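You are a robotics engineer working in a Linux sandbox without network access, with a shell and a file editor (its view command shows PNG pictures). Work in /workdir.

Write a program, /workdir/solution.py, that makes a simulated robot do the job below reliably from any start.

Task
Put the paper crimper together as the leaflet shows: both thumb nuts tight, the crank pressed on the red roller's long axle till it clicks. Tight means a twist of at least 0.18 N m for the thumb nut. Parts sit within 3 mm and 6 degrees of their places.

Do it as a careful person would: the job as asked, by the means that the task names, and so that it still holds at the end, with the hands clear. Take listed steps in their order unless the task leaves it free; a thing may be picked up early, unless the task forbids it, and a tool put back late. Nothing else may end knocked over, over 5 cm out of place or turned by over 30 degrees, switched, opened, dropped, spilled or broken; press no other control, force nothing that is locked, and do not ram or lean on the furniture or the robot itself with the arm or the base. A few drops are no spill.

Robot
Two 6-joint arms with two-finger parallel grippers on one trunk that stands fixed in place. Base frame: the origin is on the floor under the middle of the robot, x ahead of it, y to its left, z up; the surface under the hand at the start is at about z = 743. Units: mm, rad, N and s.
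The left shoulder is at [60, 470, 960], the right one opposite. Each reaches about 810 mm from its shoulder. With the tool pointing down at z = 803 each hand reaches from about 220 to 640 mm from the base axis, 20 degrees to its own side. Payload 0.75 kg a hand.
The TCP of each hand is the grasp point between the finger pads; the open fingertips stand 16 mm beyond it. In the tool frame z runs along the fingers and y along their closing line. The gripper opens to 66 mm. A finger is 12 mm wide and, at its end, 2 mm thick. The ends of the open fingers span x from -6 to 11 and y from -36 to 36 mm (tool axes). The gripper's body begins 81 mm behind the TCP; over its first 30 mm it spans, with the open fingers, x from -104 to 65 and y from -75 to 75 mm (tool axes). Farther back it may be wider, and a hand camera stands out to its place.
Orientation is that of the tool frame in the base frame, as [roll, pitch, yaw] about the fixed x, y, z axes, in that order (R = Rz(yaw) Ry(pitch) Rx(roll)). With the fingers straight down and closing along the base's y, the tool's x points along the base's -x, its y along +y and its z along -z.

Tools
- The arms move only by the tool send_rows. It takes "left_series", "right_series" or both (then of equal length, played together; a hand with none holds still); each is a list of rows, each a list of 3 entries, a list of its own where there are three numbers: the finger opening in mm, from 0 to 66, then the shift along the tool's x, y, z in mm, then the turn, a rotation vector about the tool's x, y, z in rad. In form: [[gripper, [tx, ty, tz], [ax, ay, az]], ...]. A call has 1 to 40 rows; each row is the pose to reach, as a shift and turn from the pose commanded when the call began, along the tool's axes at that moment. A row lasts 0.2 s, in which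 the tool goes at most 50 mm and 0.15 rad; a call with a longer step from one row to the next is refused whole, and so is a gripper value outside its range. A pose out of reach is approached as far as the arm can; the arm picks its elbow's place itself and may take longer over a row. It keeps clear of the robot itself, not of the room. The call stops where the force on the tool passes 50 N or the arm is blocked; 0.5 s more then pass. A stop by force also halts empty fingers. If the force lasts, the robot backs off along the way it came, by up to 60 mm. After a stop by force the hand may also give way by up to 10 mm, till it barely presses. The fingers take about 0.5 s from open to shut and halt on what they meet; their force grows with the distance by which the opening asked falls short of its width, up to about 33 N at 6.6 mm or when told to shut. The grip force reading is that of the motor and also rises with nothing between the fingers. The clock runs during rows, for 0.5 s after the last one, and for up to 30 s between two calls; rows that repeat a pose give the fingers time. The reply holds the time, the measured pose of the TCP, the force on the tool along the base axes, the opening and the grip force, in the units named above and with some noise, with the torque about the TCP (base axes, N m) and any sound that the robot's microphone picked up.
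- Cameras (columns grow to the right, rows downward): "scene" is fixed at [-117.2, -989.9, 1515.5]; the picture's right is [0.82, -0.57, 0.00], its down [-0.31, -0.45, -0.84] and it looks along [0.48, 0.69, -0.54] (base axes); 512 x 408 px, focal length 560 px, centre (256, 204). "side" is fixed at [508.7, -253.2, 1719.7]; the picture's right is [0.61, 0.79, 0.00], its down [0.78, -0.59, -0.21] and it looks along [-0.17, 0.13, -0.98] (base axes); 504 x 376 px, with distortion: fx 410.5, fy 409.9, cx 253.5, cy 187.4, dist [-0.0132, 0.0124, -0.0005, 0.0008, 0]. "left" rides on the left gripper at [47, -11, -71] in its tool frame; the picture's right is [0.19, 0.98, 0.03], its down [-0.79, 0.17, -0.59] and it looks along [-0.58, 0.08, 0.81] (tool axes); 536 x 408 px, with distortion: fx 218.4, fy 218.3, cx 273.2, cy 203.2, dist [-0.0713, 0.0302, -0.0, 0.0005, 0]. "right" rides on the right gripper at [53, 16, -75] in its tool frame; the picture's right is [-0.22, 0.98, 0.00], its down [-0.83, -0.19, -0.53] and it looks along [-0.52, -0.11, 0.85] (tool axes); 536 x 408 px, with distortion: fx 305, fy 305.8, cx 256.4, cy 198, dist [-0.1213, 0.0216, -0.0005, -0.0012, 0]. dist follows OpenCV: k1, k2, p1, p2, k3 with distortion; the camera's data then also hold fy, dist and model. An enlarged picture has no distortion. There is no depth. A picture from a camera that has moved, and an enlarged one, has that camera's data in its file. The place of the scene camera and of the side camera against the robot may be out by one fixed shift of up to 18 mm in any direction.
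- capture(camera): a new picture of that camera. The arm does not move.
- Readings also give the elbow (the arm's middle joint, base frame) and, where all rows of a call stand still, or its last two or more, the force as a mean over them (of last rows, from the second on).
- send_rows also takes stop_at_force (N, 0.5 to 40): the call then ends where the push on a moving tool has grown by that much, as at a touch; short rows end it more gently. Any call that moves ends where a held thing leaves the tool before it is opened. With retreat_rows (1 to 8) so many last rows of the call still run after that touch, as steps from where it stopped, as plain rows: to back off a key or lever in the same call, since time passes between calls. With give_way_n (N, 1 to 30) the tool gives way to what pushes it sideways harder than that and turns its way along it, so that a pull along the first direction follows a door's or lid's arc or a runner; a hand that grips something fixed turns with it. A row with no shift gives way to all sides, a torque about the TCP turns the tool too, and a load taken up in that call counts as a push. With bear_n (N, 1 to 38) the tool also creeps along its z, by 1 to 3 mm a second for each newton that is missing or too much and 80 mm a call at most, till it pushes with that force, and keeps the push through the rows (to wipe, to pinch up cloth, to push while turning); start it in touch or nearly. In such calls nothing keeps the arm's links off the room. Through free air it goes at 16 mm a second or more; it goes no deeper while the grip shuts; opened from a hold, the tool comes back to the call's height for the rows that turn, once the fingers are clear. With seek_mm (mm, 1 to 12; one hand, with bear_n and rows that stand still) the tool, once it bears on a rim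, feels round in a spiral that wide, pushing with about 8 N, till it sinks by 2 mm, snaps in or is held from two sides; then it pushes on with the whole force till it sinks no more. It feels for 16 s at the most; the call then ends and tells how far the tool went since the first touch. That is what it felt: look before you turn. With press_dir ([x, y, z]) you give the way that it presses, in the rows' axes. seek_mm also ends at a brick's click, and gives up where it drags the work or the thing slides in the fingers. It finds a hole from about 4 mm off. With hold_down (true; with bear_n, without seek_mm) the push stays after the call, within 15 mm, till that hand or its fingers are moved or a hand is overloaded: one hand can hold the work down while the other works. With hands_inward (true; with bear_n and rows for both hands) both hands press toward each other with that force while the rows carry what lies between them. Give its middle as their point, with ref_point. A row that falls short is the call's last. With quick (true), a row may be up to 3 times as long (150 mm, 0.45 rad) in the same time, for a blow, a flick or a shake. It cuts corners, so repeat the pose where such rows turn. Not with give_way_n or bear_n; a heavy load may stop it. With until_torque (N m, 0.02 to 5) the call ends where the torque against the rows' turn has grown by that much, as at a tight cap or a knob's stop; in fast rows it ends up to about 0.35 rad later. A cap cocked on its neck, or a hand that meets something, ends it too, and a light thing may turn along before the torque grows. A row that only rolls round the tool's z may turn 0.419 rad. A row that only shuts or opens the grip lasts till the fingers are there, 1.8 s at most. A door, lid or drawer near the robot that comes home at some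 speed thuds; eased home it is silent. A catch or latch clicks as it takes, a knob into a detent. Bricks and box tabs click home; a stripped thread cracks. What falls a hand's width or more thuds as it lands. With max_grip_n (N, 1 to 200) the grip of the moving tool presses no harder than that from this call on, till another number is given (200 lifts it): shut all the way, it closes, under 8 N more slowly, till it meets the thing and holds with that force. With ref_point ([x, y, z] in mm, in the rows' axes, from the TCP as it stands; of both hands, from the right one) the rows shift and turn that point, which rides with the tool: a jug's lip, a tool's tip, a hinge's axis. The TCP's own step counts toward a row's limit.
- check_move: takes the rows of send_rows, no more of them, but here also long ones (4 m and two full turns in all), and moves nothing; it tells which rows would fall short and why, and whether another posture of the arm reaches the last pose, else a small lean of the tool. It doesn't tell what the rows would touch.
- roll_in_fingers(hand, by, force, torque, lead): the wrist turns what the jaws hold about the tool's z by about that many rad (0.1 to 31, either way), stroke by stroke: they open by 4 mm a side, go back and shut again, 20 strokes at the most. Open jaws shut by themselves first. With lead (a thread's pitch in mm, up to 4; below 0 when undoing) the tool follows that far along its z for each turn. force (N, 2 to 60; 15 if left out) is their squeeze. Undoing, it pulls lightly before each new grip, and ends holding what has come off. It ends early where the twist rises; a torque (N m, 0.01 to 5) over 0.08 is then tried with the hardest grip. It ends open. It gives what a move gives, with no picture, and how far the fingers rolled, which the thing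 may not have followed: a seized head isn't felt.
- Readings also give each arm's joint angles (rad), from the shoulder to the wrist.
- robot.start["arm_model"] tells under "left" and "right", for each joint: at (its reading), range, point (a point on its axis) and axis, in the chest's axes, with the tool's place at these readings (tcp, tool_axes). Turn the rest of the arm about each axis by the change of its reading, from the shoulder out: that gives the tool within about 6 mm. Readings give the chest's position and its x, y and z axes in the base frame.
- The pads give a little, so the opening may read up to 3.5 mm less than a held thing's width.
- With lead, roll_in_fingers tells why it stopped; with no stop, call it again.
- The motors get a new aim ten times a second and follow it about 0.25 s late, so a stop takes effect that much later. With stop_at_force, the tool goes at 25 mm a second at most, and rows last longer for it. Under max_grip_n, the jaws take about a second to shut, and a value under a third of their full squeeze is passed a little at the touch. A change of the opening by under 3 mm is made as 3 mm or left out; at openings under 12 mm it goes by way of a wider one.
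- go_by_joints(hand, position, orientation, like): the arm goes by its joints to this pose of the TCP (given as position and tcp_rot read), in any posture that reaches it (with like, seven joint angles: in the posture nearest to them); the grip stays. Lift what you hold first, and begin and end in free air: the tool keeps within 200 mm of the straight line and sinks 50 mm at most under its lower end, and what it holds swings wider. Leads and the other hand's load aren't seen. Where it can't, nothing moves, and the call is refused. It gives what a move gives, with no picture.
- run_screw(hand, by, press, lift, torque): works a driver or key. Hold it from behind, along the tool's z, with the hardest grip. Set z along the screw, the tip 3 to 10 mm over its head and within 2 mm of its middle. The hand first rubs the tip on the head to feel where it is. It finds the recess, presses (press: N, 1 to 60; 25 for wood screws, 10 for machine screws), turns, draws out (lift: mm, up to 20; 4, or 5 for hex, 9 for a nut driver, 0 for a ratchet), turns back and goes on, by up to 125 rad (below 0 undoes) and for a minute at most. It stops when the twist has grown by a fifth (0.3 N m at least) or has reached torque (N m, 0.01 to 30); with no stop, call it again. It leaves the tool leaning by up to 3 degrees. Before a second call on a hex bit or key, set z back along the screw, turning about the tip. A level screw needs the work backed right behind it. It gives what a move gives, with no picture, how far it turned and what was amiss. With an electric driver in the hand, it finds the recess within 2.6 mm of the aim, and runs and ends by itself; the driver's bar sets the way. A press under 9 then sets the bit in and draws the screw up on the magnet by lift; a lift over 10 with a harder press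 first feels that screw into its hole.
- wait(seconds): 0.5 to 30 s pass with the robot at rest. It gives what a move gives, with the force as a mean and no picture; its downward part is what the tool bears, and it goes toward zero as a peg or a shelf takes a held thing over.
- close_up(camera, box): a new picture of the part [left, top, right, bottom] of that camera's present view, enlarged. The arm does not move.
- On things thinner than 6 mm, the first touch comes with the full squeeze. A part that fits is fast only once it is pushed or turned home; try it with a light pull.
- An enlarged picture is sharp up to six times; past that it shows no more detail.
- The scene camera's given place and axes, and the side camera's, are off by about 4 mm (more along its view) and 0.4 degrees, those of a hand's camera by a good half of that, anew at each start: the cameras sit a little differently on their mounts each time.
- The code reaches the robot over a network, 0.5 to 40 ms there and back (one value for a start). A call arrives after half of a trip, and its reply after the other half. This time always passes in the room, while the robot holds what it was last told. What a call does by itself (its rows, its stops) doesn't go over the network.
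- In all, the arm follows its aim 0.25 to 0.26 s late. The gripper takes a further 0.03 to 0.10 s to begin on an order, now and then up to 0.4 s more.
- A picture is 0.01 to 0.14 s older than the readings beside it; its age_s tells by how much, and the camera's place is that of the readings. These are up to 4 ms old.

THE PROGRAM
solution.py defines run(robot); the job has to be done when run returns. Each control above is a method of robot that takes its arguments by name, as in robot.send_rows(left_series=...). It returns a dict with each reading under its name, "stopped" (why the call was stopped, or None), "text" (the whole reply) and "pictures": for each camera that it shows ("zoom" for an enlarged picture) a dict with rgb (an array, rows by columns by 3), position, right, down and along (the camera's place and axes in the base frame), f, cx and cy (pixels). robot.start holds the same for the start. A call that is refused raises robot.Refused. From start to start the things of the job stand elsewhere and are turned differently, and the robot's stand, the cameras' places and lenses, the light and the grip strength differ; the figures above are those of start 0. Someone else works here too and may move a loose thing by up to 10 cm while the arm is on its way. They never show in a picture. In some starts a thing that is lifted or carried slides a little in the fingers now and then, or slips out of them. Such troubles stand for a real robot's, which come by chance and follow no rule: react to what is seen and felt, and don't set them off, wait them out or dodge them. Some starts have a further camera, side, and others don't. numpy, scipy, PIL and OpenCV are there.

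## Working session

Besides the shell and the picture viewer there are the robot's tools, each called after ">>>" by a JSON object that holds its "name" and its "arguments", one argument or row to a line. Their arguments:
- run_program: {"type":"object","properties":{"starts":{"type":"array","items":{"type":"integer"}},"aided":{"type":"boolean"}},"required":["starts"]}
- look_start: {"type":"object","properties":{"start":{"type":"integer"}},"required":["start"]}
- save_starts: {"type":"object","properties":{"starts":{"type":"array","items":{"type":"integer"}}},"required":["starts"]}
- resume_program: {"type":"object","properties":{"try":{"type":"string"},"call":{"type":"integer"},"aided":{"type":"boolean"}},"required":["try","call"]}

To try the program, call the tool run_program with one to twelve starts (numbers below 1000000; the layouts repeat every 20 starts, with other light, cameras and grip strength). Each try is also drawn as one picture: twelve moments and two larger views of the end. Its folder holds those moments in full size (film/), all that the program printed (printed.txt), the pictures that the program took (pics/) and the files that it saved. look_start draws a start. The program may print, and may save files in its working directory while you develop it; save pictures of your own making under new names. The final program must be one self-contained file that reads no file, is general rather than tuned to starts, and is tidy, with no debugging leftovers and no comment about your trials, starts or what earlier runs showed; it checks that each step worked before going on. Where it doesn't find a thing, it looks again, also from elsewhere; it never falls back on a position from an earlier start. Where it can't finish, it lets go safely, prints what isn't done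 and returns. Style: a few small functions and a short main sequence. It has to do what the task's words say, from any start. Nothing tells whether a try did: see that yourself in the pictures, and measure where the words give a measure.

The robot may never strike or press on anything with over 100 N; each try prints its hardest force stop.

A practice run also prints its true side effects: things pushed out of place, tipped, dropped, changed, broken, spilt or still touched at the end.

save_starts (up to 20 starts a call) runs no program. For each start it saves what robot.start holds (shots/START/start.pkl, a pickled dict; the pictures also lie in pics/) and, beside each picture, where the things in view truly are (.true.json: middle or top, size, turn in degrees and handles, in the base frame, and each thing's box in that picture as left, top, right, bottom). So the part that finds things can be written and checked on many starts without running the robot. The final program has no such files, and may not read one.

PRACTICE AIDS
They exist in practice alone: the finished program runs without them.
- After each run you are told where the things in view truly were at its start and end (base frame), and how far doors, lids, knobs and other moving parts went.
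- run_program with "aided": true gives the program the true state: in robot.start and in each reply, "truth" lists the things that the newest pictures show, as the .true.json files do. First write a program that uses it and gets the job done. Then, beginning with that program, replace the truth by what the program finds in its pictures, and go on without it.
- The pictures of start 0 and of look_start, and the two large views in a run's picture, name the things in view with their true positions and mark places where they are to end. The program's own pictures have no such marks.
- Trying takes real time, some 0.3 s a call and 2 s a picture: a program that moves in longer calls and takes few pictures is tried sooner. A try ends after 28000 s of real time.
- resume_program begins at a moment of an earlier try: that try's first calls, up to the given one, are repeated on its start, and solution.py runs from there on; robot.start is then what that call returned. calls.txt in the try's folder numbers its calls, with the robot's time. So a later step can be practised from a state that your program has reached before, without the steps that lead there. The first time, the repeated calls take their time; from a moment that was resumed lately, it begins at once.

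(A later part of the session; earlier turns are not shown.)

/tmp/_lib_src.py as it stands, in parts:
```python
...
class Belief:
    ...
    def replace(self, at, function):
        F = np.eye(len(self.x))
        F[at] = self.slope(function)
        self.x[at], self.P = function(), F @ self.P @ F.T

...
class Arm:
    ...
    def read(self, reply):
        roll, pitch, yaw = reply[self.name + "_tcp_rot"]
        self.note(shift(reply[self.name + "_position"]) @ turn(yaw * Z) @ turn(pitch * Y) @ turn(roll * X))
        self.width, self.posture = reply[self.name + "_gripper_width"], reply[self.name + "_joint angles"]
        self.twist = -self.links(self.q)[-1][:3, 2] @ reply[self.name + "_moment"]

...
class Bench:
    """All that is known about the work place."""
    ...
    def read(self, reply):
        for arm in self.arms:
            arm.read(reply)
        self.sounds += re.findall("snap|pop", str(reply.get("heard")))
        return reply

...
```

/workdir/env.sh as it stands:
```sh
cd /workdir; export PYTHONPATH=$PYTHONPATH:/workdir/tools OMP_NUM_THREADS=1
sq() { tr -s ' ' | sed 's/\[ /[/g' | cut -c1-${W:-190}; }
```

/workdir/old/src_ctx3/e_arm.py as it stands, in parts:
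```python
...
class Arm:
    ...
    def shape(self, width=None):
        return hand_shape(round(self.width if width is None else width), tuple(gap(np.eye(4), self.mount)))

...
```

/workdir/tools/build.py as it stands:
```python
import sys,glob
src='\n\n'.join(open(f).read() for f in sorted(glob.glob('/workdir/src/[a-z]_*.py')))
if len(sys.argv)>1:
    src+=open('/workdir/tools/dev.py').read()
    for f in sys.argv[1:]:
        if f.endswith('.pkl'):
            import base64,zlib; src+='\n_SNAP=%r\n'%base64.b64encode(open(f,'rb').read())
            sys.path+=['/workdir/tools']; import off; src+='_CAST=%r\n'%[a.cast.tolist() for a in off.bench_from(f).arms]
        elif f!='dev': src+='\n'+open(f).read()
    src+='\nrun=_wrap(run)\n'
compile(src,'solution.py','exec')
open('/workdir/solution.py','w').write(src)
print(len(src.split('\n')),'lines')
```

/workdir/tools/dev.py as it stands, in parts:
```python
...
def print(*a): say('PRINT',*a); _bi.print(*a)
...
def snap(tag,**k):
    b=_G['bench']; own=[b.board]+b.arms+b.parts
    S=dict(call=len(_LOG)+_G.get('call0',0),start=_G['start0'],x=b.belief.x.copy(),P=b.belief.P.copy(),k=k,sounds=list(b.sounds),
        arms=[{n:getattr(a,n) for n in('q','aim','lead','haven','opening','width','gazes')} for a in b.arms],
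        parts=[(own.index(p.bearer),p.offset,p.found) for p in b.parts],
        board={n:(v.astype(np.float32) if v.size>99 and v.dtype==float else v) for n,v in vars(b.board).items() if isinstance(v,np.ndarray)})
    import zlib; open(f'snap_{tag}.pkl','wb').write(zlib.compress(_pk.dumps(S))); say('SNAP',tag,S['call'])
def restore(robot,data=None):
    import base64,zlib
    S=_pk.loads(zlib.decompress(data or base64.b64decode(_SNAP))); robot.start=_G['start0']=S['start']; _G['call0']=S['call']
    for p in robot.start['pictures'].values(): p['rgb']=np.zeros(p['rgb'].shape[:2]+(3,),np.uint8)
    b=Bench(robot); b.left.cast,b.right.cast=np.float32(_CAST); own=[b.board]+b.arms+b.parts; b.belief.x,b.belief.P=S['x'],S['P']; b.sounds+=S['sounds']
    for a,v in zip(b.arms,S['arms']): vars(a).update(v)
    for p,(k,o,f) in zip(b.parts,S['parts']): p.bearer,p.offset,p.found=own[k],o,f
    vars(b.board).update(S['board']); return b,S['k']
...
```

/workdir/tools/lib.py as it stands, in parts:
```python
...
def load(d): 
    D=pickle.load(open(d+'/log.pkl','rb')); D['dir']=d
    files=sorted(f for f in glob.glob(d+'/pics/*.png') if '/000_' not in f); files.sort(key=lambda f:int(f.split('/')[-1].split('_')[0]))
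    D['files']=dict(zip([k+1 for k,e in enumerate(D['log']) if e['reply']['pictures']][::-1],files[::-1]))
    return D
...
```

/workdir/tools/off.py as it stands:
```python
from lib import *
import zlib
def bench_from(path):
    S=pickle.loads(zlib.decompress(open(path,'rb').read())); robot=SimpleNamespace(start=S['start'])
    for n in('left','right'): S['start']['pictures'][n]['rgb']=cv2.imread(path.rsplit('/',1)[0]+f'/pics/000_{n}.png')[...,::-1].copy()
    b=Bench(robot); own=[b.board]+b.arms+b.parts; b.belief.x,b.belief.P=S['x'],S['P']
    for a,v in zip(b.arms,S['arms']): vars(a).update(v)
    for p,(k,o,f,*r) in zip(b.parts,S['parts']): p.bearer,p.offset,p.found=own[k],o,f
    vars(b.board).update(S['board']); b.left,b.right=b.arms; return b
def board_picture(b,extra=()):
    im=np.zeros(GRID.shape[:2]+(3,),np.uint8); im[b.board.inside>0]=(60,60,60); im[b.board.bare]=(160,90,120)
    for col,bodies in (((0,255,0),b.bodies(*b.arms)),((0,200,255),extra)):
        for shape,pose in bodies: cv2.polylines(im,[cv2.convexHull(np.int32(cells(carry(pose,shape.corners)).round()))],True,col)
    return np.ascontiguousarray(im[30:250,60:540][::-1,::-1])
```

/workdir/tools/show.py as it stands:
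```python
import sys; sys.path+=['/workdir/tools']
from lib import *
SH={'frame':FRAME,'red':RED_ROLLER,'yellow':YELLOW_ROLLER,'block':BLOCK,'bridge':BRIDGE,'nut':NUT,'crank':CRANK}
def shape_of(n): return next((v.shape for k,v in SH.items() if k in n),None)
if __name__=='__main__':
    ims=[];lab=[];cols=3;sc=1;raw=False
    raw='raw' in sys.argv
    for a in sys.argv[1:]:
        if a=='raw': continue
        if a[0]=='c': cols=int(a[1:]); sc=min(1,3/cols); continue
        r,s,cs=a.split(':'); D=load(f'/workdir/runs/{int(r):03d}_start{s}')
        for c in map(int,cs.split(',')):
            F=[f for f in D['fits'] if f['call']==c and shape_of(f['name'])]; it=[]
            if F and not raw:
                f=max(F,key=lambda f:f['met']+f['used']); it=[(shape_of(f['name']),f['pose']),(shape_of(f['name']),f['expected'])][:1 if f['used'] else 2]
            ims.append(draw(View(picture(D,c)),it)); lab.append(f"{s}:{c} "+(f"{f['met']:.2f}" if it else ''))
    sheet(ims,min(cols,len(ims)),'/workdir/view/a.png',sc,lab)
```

```bash
. /workdir/env.sh; cd /workdir; cat > exp/t50.py <<'E'
import sys,re; sys.path+=['/workdir/tools']
from off import *
# attempts per insertion, from the logs
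for d in sorted(sum([glob.glob(f'/workdir/runs/{int(r):03d}_start*') for r in sys.argv[1:]],[])):
    D=pickle.load(open(d+'/log.pkl','rb')); out=[]; T=open(d+'/log.txt').read()
    for m in re.finditer(r'\[(\d+)\] PLAN (.*?) (left|right) .*\] \[(.*?)\] seat',T):
        c,name,side=int(m[1]),m[2],m[3]; z=[]
        if name=='crank': continue
        for e in D['log'][c:]:
            mv=e.get('move')
            if mv and name in mv['parts'] and mv['parts'][name][1]==side:
                G=inv(mv['parts']['frame'][0])@mv['parts'][name][0]
                if norm(G[:2,3])<80 and mv['arm']==side: z.append(G[2,3]); q=mv['q']
            elif mv and z: break
        z=np.array(z); up=np.diff(z)>4
        if up.sum() or 'red' in name: out.append(f"{name.split()[0][:3]}{name.split()[-1][0]}:{up.sum()}"+(f"({' '.join(m[4].split())} bend {q[2]:.1f})" if len(z) else ''))
    print(d[-3:],*out)
E
python exp/t50.py 29 31 39; python tools/show.py 39:248:144,147,156 c3
```

```text
180 redr:1(9.9 41.7 bend 0.8) firb:1(-0. -0. bend 1.6)
182 redr:0(9.9 22.8 bend 0.8)
184 redr:0(-0. 23.2 bend 0.8) secb:5(-0. 28.5 bend 1.3) secb:5(-0. 43.7 bend 1.3) secb:1(-0. 36.6 bend 1.3) secb:1(-0. 36.6 bend 1.3) secb:1(-0. 43.7 bend 1.3)
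185 redr:0(9.9 41.7 bend 0.7) yelr:1(19.5 -0. bend 0.7)
187 redr:0(9.9 22.8 bend 0.7)
188 redr:0(19.5 31.5 bend 0.5) secn:1(0. 9.9 bend 1.4)
189 redr:1(9.9 22.8 bend 0.7) secb:1(-0. 9.9 bend 0.8)
190 redr:0(9.9 22.8 bend 1.9) secn:1(0. 0. bend 1.4)
196 redr:0(-0. 23.2 bend 1.5)
198 redr:0(9.9 22.8 bend 1.9)
200 redr:0(9.9 41.7 bend 0.9)
210 redr:0(9.9 22.8 bend 0.7) firb:1(0. 28.5 bend 1.4)
212 redr:0(-0. 23.2 bend 0.9)
213 redr:0(9.9 22.8 bend 1.7) redr:0(19.5 21.8 bend 1.7) brib:1(9.9 -0. bend 1.3)
214 redr:0(9.9 22.8 bend 0.6)
215 redr:0(9.9 22.8 bend 0.8)
217 redr:0(-0. 23.2 bend 0.7) firn:1(31.7 -18.3 bend 1.1)
218 redr:0(9.9 22.8 bend 1.9)
219 redr:0(-0. 23.2 bend 1.1)
238 redr:0(9.9 22.8 bend 1.9)
241 redr:0(9.9 22.8 bend 0.7) firb:1(0. 36.6 bend 0.9)
242 redr:0(9.9 33. bend 0.7) yelr:2(19.5 -0. bend 0.7) yelr:2(19.5 -0. bend 0.7) firn:2(-0. -9.9 bend 1.3) firn:2(-4.9 8.6 bend 1.3)
243 redr:0(9.9 22.8 bend 0.8) secn:1(-4.9 8.6 bend 1.0)
244 redr:0(-0. 23.2 bend 1.4) secb:1(-0. 36.6 bend 1.8)
245 redr:0(9.9 41.7 bend 0.7) secb:1(0. 9.9 bend 0.8)
246 redr:0(9.9 41.7 bend 0.7)
247 redr:0(9.9 22.8 bend 0.8) secb:4(-0. 9.9 bend 0.8)
248 redr:4(19.5 31.5 bend 0.5) redr:0(19.5 31.5 bend 0.5) secn:1(0. 9.9 bend 1.4)
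249 redr:0(9.9 22.8 bend 0.8)
251 redr:0(9.9 41.7 bend 0.7)
256 redr:0(-0. 23.2 bend 1.6)
259 redr:0(-0. 23.2 bend 1.3)
```

View /workdir/view/a.png

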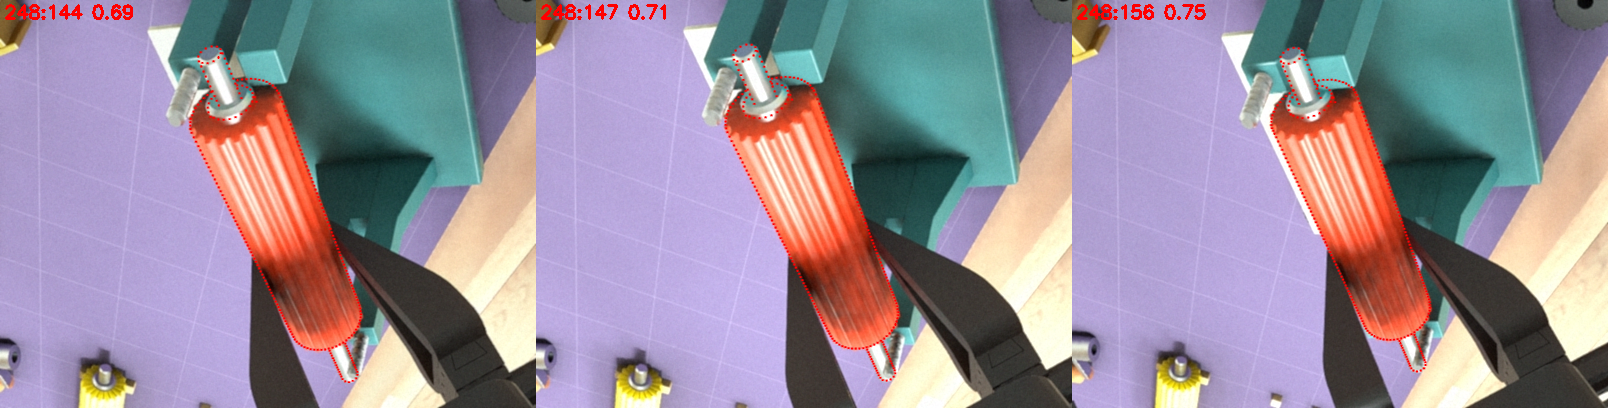

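```bash
. /workdir/env.sh; cd /workdir; python - <<'E'
s=open('tools/dev.py').read()
s=s.replace("    for p in robot.start['pictures'].values(): p['rgb']=np.zeros(p['rgb'].shape[:2]+(3,),np.uint8)\n    b=Bench(robot); b.left.cast,b.right.cast=np.float32(_CAST); own=","    b=Bench(robot); own=").replace("'width','gazes')","'width','gazes','cast')")
open('tools/dev.py','w').write(s)
s=open('tools/build.py').read()
s='\n'.join(l for l in s.split('\n') if '_CAST' not in l)
open('tools/build.py','w').write(s)
E
python tools/build.py dev; df -h /workdir | tail -1; du -sh runs
```

```text
1927 lines
/dev/vda        252G  9.0G   73G  12% /
6.6G	runs
```

>>> {"name": "run_program", "arguments": {
  "starts": [244,256,260,264,265,268,270,271,273,278]
}}

```text
start 244: the program ran to its end; ended at 1227 s after 783 calls; force stops 0; side effects: none; picture: runs/040_start244/film.png
truly, at the start (base frame, mm): crimper frame middle [424.0, 5.0, 805.0], turned -133.0 degrees; red fluted roller middle [356.0, 230.0, 755.0], turned 7.0 degrees; yellow fluted roller middle [442.0, 241.0, 755.0], turned 0.0 degrees; bearing block middle [461.0, -88.0, 753.0], turned 12.0 degrees; bearing block middle [561.0, -2.0, 753.0], turned 61.0 degrees; top bridge middle [544.0, -208.0, 752.0], turned -89.0 degrees; thumb nut middle [445.0, -293.0, 747.0], turned -79.0 degrees; thumb nut middle [406.0, -294.0, 747.0], turned -144.0 degrees; hand crank middle [555.0, 225.0, 749.0], turned 24.0 degrees; purple project board middle [445.0, 11.0, 740.0], turned -89.0 degrees; crimper leaflet middle [763.0, 71.0, 865.0], turned -77.0 degrees
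truly, at the end (base frame, mm): crimper frame middle [352.0, -24.0, 805.0], turned 104.0 degrees; red fluted roller middle [350.0, -15.0, 792.0], turned 14.0 degrees; yellow fluted roller middle [352.0, -24.0, 821.0], turned 14.0 degrees; bearing block middle [367.0, -85.0, 836.0], turned -76.0 degrees; bearing block middle [337.0, 37.0, 836.0], turned 104.0 degrees; top bridge middle [353.0, -24.0, 853.0], turned -77.0 degrees; thumb nut middle [378.0, -83.0, 864.0], turned 17.0 degrees; thumb nut middle [326.0, 34.0, 864.0], turned 23.0 degrees; hand crank middle [314.0, 67.0, 796.0], turned -166.0 degrees
Trouble: the second block isn't where it was

start 256: the program ran to its end; ended at 1319 s after 839 calls; force stops 0; side effects: none; picture: runs/040_start256/film.png
truly, at the start (base frame, mm): crimper frame middle [317.0, -143.0, 805.0], turned -155.0 degrees; red fluted roller middle [287.0, 31.0, 757.0], turned -10.0 degrees; yellow fluted roller middle [370.0, 19.0, 757.0], turned -66.0 degrees; bearing block middle [429.0, -478.0, 743.0], turned 47.0 degrees; bearing block middle [248.0, -292.0, 754.0], turned -1.0 degrees; top bridge middle [343.0, -410.0, 754.0], turned -89.0 degrees; thumb nut middle [429.0, -277.0, 749.0], turned 175.0 degrees; thumb nut middle [417.0, -392.0, 749.0], turned -142.0 degrees; hand crank middle [448.0, -18.0, 751.0], turned 10.0 degrees; purple project board middle [315.0, -196.0, 742.0], turned -105.0 degrees; crimper leaflet middle [624.0, -206.0, 867.0], turned -106.0 degrees
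truly, at the end (base frame, mm): crimper frame middle [370.0, -194.0, 805.0], turned 119.0 degrees; red fluted roller middle [366.0, -187.0, 793.0], turned 29.0 degrees; yellow fluted roller middle [371.0, -195.0, 820.0], turned -151.0 degrees; bearing block middle [400.0, -248.0, 835.0], turned -61.0 degrees; bearing block middle [340.0, -141.0, 835.0], turned -61.0 degrees; top bridge middle [371.0, -195.0, 852.0], turned 119.0 degrees; thumb nut middle [330.0, -147.0, 862.0], turned 71.0 degrees; thumb nut middle [410.0, -242.0, 862.0], turned 157.0 degrees; hand crank middle [326.0, -111.0, 777.0], turned 29.0 degrees; purple project board middle [315.0, -196.0, 742.0], turned -105.0 degrees
Trouble: the fingers don't get round the crank

start 260: the program ran to its end; ended at 1205 s after 783 calls; force stops 0; side effects: none; picture: runs/040_start260/film.png
truly, at the start (base frame, mm): crimper frame middle [386.0, -377.0, 817.0], turned 109.0 degrees; red fluted roller middle [386.0, 82.0, 767.0], turned 1.0 degrees; yellow fluted roller middle [473.0, 81.0, 766.0], turned 46.0 degrees; bearing block middle [556.0, -370.0, 764.0], turned -26.0 degrees; bearing block middle [438.0, -292.0, 764.0], turned -23.0 degrees; top bridge middle [503.0, -364.0, 764.0], turned 80.0 degrees; thumb nut middle [517.0, -86.0, 759.0], turned -68.0 degrees; thumb nut middle [536.0, -208.0, 759.0], turned 166.0 degrees; hand crank middle [559.0, 76.0, 761.0], turned 37.0 degrees; purple project board middle [446.0, -148.0, 751.0], turned -97.0 degrees
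truly, at the end (base frame, mm): crimper frame middle [378.0, -119.0, 817.0], turned 119.0 degrees; red fluted roller middle [373.0, -112.0, 804.0], turned 29.0 degrees; yellow fluted roller middle [378.0, -120.0, 833.0], turned -151.0 degrees; bearing block middle [348.0, -64.0, 848.0], turned -61.0 degrees; bearing block middle [409.0, -175.0, 848.0], turned -61.0 degrees; top bridge middle [378.0, -119.0, 865.0], turned 119.0 degrees; thumb nut middle [337.0, -69.0, 876.0], turned -36.0 degrees; thumb nut middle [418.0, -170.0, 876.0], turned -163.0 degrees; hand crank middle [333.0, -33.0, 788.0], turned 28.0 degrees

start 264: the program ran to its end; ended at 1152 s after 761 calls; force stops 0; side effects: none; picture: runs/040_start264/film.png
truly, at the start (base frame, mm): crimper frame middle [424.0, 5.0, 805.0], turned -133.0 degrees; red fluted roller middle [356.0, 230.0, 755.0], turned 7.0 degrees; yellow fluted roller middle [442.0, 241.0, 755.0], turned 0.0 degrees; bearing block middle [461.0, -88.0, 753.0], turned 12.0 degrees; bearing block middle [561.0, -2.0, 753.0], turned 61.0 degrees; top bridge middle [544.0, -208.0, 752.0], turned -89.0 degrees; thumb nut middle [445.0, -293.0, 747.0], turned -79.0 degrees; thumb nut middle [406.0, -294.0, 747.0], turned -144.0 degrees; hand crank middle [555.0, 225.0, 749.0], turned 24.0 degrees; purple project board middle [445.0, 11.0, 740.0], turned -89.0 degrees
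truly, at the end (base frame, mm): crimper frame middle [346.0, -17.0, 805.0], turned 108.0 degrees; red fluted roller middle [344.0, -8.0, 792.0], turned 18.0 degrees; yellow fluted roller middle [346.0, -17.0, 821.0], turned 18.0 degrees; bearing block middle [365.0, -77.0, 836.0], turned -72.0 degrees; bearing block middle [327.0, 43.0, 836.0], turned 108.0 degrees; top bridge middle [347.0, -17.0, 853.0], turned -72.0 degrees; thumb nut middle [376.0, -74.0, 864.0], turned 17.0 degrees; thumb nut middle [316.0, 40.0, 864.0], turned -82.0 degrees; hand crank middle [302.0, 71.0, 796.0], turned -162.0 degrees

start 265: the program ran to its end; ended at 1227 s after 793 calls; force stops 0; side effects: none; picture: runs/040_start265/film.png
truly, at the start (base frame, mm): crimper frame middle [449.0, -101.0, 811.0], turned 59.0 degrees; red fluted roller middle [456.0, 128.0, 761.0], turned -8.0 degrees; yellow fluted roller middle [541.0, 116.0, 761.0], turned 30.0 degrees; bearing block middle [331.0, 29.0, 748.0], turned 164.0 degrees; bearing block middle [453.0, -399.0, 759.0], turned -36.0 degrees; top bridge middle [526.0, -337.0, 759.0], turned -104.0 degrees; thumb nut middle [326.0, -360.0, 754.0], turned -70.0 degrees; thumb nut middle [465.0, -337.0, 754.0], turned 172.0 degrees; hand crank middle [626.0, 106.0, 756.0], turned 92.0 degrees; purple project board middle [487.0, -104.0, 747.0], turned -104.0 degrees
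truly, at the end (base frame, mm): crimper frame middle [396.0, -45.0, 811.0], turned 106.0 degrees; red fluted roller middle [394.0, -36.0, 798.0], turned 16.0 degrees; yellow fluted roller middle [396.0, -45.0, 826.0], turned 16.0 degrees; bearing block middle [380.0, 15.0, 841.0], turned -74.0 degrees; bearing block middle [413.0, -104.0, 841.0], turned -74.0 degrees; top bridge middle [396.0, -45.0, 858.0], turned -74.0 degrees; thumb nut middle [369.0, 12.0, 868.0], turned -94.0 degrees; thumb nut middle [424.0, -101.0, 868.0], turned 138.0 degrees; hand crank middle [356.0, 44.0, 802.0], turned -164.0 degrees

start 268: the program ran to its end; ended at 1252 s after 828 calls; force stops 0; side effects: none; picture: runs/040_start268/film.png
truly, at the start (base frame, mm): crimper frame middle [414.0, -206.0, 815.0], turned 65.0 degrees; red fluted roller middle [367.0, 272.0, 763.0], turned 8.0 degrees; yellow fluted roller middle [456.0, 279.0, 763.0], turned 0.0 degrees; bearing block middle [589.0, -196.0, 761.0], turned -179.0 degrees; bearing block middle [506.0, -51.0, 761.0], turned 132.0 degrees; top bridge middle [533.0, -165.0, 760.0], turned 84.0 degrees; thumb nut middle [379.0, 16.0, 756.0], turned 57.0 degrees; thumb nut middle [302.0, -151.0, 756.0], turned -99.0 degrees; hand crank middle [537.0, 262.0, 757.0], turned 109.0 degrees; purple project board middle [448.0, 43.0, 748.0], turned -92.0 degrees
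truly, at the end (base frame, mm): crimper frame middle [366.0, -96.0, 815.0], turned 121.0 degrees; red fluted roller middle [361.0, -88.0, 802.0], turned 31.0 degrees; yellow fluted roller middle [366.0, -96.0, 831.0], turned -149.0 degrees; bearing block middle [333.0, -41.0, 847.0], turned 121.0 degrees; bearing block middle [400.0, -151.0, 847.0], turned 121.0 degrees; top bridge middle [367.0, -96.0, 864.0], turned 121.0 degrees; thumb nut middle [323.0, -47.0, 875.0], turned -146.0 degrees; thumb nut middle [410.0, -145.0, 875.0], turned 57.0 degrees; hand crank middle [301.0, -19.0, 797.0], turned -149.0 degrees
Trouble: the red roller doesn't go in

start 270: the program ran to its end; ended at 1256 s after 796 calls; force stops 0; side effects: none; picture: runs/040_start270/film.png
truly, at the start (base frame, mm): crimper frame middle [532.0, -105.0, 805.0], turned -34.0 degrees; red fluted roller middle [433.0, 169.0, 755.0], turned -1.0 degrees; yellow fluted roller middle [520.0, 167.0, 755.0], turned -7.0 degrees; bearing block middle [482.0, -375.0, 753.0], turned 144.0 degrees; bearing block middle [370.0, -83.0, 753.0], turned -168.0 degrees; top bridge middle [539.0, -284.0, 749.0], turned 16.0 degrees; thumb nut middle [571.0, -29.0, 747.0], turned -48.0 degrees; thumb nut middle [320.0, -367.0, 747.0], turned 112.0 degrees; hand crank middle [628.0, 154.0, 749.0], turned -134.0 degrees; purple project board middle [490.0, -62.0, 740.0], turned -97.0 degrees
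truly, at the end (base frame, mm): crimper frame middle [414.0, -213.0, 805.0], turned 118.0 degrees; red fluted roller middle [409.0, -205.0, 793.0], turned 28.0 degrees; yellow fluted roller middle [414.0, -213.0, 821.0], turned -152.0 degrees; bearing block middle [384.0, -157.0, 837.0], turned 118.0 degrees; bearing block middle [444.0, -268.0, 837.0], turned 118.0 degrees; top bridge middle [413.0, -213.0, 854.0], turned 119.0 degrees; thumb nut middle [374.0, -162.0, 864.0], turned 62.0 degrees; thumb nut middle [454.0, -263.0, 864.0], turned 150.0 degrees; hand crank middle [369.0, -126.0, 776.0], turned 28.0 degrees
Trouble: the yellow roller isn't where it was

start 271: the program ran to its end; ended at 1334 s after 862 calls; force stops 0; side effects: none; picture: runs/040_start271/film.png
truly, at the start (base frame, mm): crimper frame middle [541.0, -9.0, 805.0], turned -64.0 degrees; red fluted roller middle [329.0, 211.0, 754.0], turned 13.0 degrees; yellow fluted roller middle [413.0, 235.0, 754.0], turned 10.0 degrees; bearing block middle [440.0, -4.0, 752.0], turned 174.0 degrees; bearing block middle [645.0, -230.0, 752.0], turned -69.0 degrees; top bridge middle [584.0, -214.0, 749.0], turned 51.0 degrees; thumb nut middle [299.0, 55.0, 747.0], turned -62.0 degrees; thumb nut middle [363.0, -229.0, 747.0], turned 89.0 degrees; hand crank middle [499.0, 268.0, 748.0], turned 148.0 degrees; purple project board middle [452.0, 6.0, 739.0], turned -80.0 degrees
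truly, at the end (base frame, mm): crimper frame middle [353.0, -71.0, 805.0], turned 109.0 degrees; red fluted roller middle [350.0, -63.0, 792.0], turned 19.0 degrees; yellow fluted roller middle [353.0, -72.0, 821.0], turned -161.0 degrees; bearing block middle [332.0, -11.0, 836.0], turned 109.0 degrees; bearing block middle [373.0, -132.0, 836.0], turned -71.0 degrees; top bridge middle [353.0, -72.0, 853.0], turned 109.0 degrees; thumb nut middle [321.0, -15.0, 864.0], turned -59.0 degrees; thumb nut middle [384.0, -128.0, 864.0], turned 111.0 degrees; hand crank middle [322.0, 21.0, 775.0], turned 15.0 degrees
Trouble: the fingers don't get round the crank

start 273: the program ran to its end; ended at 1674 s after 1087 calls; force stops 3, the hardest at 50 N; side effects: none; picture: runs/040_start273/film.png
truly, at the start (base frame, mm): crimper frame middle [468.0, -23.0, 810.0], turned -83.0 degrees; red fluted roller middle [351.0, 267.0, 759.0], turned 14.0 degrees; yellow fluted roller middle [437.0, 287.0, 759.0], turned 7.0 degrees; bearing block middle [445.0, 107.0, 756.0], turned 122.0 degrees; bearing block middle [378.0, -46.0, 756.0], turned 42.0 degrees; top bridge middle [570.0, -178.0, 756.0], turned 105.0 degrees; thumb nut middle [376.0, -284.0, 751.0], turned -101.0 degrees; thumb nut middle [560.0, -46.0, 751.0], turned 4.0 degrees; hand crank middle [524.0, 316.0, 753.0], turned 97.0 degrees; purple project board middle [464.0, 54.0, 743.0], turned -83.0 degrees; crimper leaflet middle [777.0, 111.0, 868.0], turned -81.0 degrees
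truly, at the end (base frame, mm): crimper frame middle [418.0, -184.0, 810.0], turned 128.0 degrees; red fluted roller middle [413.0, -178.0, 797.0], turned 38.0 degrees; yellow fluted roller middle [419.0, -185.0, 826.0], turned -142.0 degrees; bearing block middle [458.0, -235.0, 842.0], turned -52.0 degrees; bearing block middle [379.0, -134.0, 842.0], turned 128.0 degrees; top bridge middle [418.0, -184.0, 859.0], turned 129.0 degrees; thumb nut middle [369.0, -141.0, 870.0], turned -26.0 degrees; thumb nut middle [468.0, -228.0, 870.0], turned 128.0 degrees; hand crank middle [356.0, -107.0, 780.0], turned 33.0 degrees
Trouble: the right arm stopped: stopped in row 6 (right hand): the held thing left the tool; the commanded pose is now the measured one
Trouble: the fingers don't get round the bridge
Trouble: the right arm stopped: stopped in row 5 (right hand): the force on the tool passed its limit at 50 N (the readings are from after the stop); the commanded pose is now the measured one
Trouble: the left arm stopped: stopped in row 1 (left hand): the force on the tool passed its limit at 50 N (the readings are from after the stop); the commanded pose is now the measured one

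start 278: the program ran to its end; ended at 1312 s after 867 calls; force stops 1, the hardest at 50 N; side effects: none; picture: runs/040_start278/film.png
truly, at the start (base frame, mm): crimper frame middle [464.0, -39.0, 821.0], turned -88.0 degrees; red fluted roller middle [437.0, 198.0, 769.0], turned -6.0 degrees; yellow fluted roller middle [527.0, 190.0, 769.0], turned -62.0 degrees; bearing block middle [610.0, 15.0, 766.0], turned -79.0 degrees; bearing block middle [565.0, -14.0, 766.0], turned 61.0 degrees; top bridge middle [525.0, -298.0, 766.0], turned -83.0 degrees; thumb nut middle [321.0, -115.0, 761.0], turned 122.0 degrees; thumb nut middle [375.0, -24.0, 761.0], turned -30.0 degrees; hand crank middle [623.0, 183.0, 763.0], turned 125.0 degrees; purple project board middle [479.0, -45.0, 753.0], turned -102.0 degrees
truly, at the end (base frame, mm): crimper frame middle [400.0, -227.0, 821.0], turned 120.0 degrees; red fluted roller middle [395.0, -218.0, 808.0], turned 30.0 degrees; yellow fluted roller middle [399.0, -227.0, 837.0], turned -150.0 degrees; bearing block middle [367.0, -170.0, 853.0], turned -60.0 degrees; bearing block middle [433.0, -284.0, 853.0], turned -60.0 degrees; top bridge middle [400.0, -226.0, 871.0], turned 120.0 degrees; thumb nut middle [443.0, -278.0, 882.0], turned -129.0 degrees; thumb nut middle [356.0, -176.0, 882.0], turned 151.0 degrees; hand crank middle [345.0, -141.0, 791.0], turned -150.0 degrees
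Trouble: the right arm stopped: stopped in row 7 (right hand): the arm was blocked; the commanded pose is now the measured one
```

```bash
. /workdir/env.sh; cd /workdir; ls; wc -l src/*; tools/ev 40 273 | cut -c1-220 | head -150
```

```text
env.sh
exp
old
pics
runs
shots
solution.py
src
src_029
src_031
start0
tools
view
   78 src/a_geometry.py
  167 src/b_shapes.py
  164 src/c_vision.py
   63 src/d_filter.py
  220 src/e_arm.py
  146 src/f_parts.py
  182 src/g_bench.py
  154 src/h_moving.py
  180 src/i_planning.py
  392 src/j_skills.py
   22 src/z_main.py
 1768 total
[60] SLIDE [475 -27] -83 to [350 75] 105 16
[79] SLID [489 10] -135
[88] SLIDE [488 8] -132 to [425 -175] 120 17
[115] TEXT  6 (right hand): the held thing left the tool*
[117] PRINT Trouble: the right arm stopped:  6 (right hand): the held thing left the tool; the commanded pose is now the measured one
[126] MISSED False frame by right ['0.16/1.00', '0.15/1.00', '0.13/1.00']
[133] SLIDE [429 -135] -167 to [425 -175] 120 5
[154] SLID [425 -176] 121
[164] PLAN red roller left [356.8 276.7 760.4] lean [-1.2 9.8] [-8.6 4.9] place [412 0]
[187] PLAN red roller right [411 -2.3 760.4] lean [-5.9 -10.3] [0 23.2] seat [426 -176]
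[240] PLAN yellow roller left [445.5 286.3 760.1] lean [0 0] [0 -0] place [362 62]
[260] PLAN yellow roller right [361.4 60.8 760] lean [-11.6 -9.9] [-9.9 -0] seat [427 -176]
[311] PLAN first block left [453.7 106 756.2] lean [-0.1 -0] [0 -0] place [362 0]
[334] PLAN first block right [361.8 1.5 756.2] lean [-0.1 -0] [0 -0] seat [465 -228]
[388] PLAN second block right [385.8 -46.7 756.1] lean [-0.1 -0.1] [0 -0] seat [390 -123]
[433] PLAN bridge right [577.8 -179.9 754.7] lean [2.3 -10] [9.9 -0] seat [428 -175]
[445] PRINT Trouble: the fingers don't get round the bridge
[457] PLAN bridge right [577.8 -179.8 754.9] lean [2.5 -9.7] [-9.9 -0] seat [428 -175]
[505] PLAN first nut right [567.8 -47.7 751.2] lean [-25 -13.6] [-14.2 24.7] seat [475 -221]
[641] PLAN second nut right [383.4 -285.9 750.9] lean [-1.8 -9.7] [-4.9 8.6] seat [384 -133]
[819] PLAN crank left [521.7 297.3 752.8] lean [0 -0] [0 -0] place [375 112]
[842] PLAN crank left [373.9 113.6 752.8] lean [0.3 28.5] [28.5 -0] seat [372 -115]
[874] TEXT : [2.2, -4.9, -1.3]
[874] TEXT refused go_by_joints it found no way there; nothing moved
[874] TEXT refused go_by_joints it found no way there; nothing moved
[877] TEXT  5 (right hand): the force on the tool passed its limit at 50 N (the readings are from after the stop)*
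[879] PRINT Trouble: the right arm stopped:  5 (right hand): the force on the tool passed its limit at 50 N (the readings are from after the stop); the commanded
[910] PLAN crank left [388.3 0 752.7] lean [0.1 28.5] [28.5 -0] seat [373 -117]
[946] TEXT : [2.2, -3.4, -1.2]| 2 (left hand): the force on the tool passed its limit at 50 N (the readings are from afte
[964] TEXT  1 (left hand): the force on the tool passed its limit at 50 N (the readings are from after the stop)*
[966] PRINT Trouble: the left arm stopped:  1 (left hand): the force on the tool passed its limit at 50 N (the readings are from after the stop); the commanded p
[997] PLAN crank left [461.2 -25 752.5] lean [-13.8 24.9] [28.5 -0] seat [374 -118]
[1031] TEXT : [10.8, -15.4, -2.0]| 2 (left hand): it sank and bears again, or is held from two sides*
[1068] TEXT heard: snap
[1080] MISSED False crank by right ['0.26/0.85', '0.17/1.00', '0.18/0.93']
```

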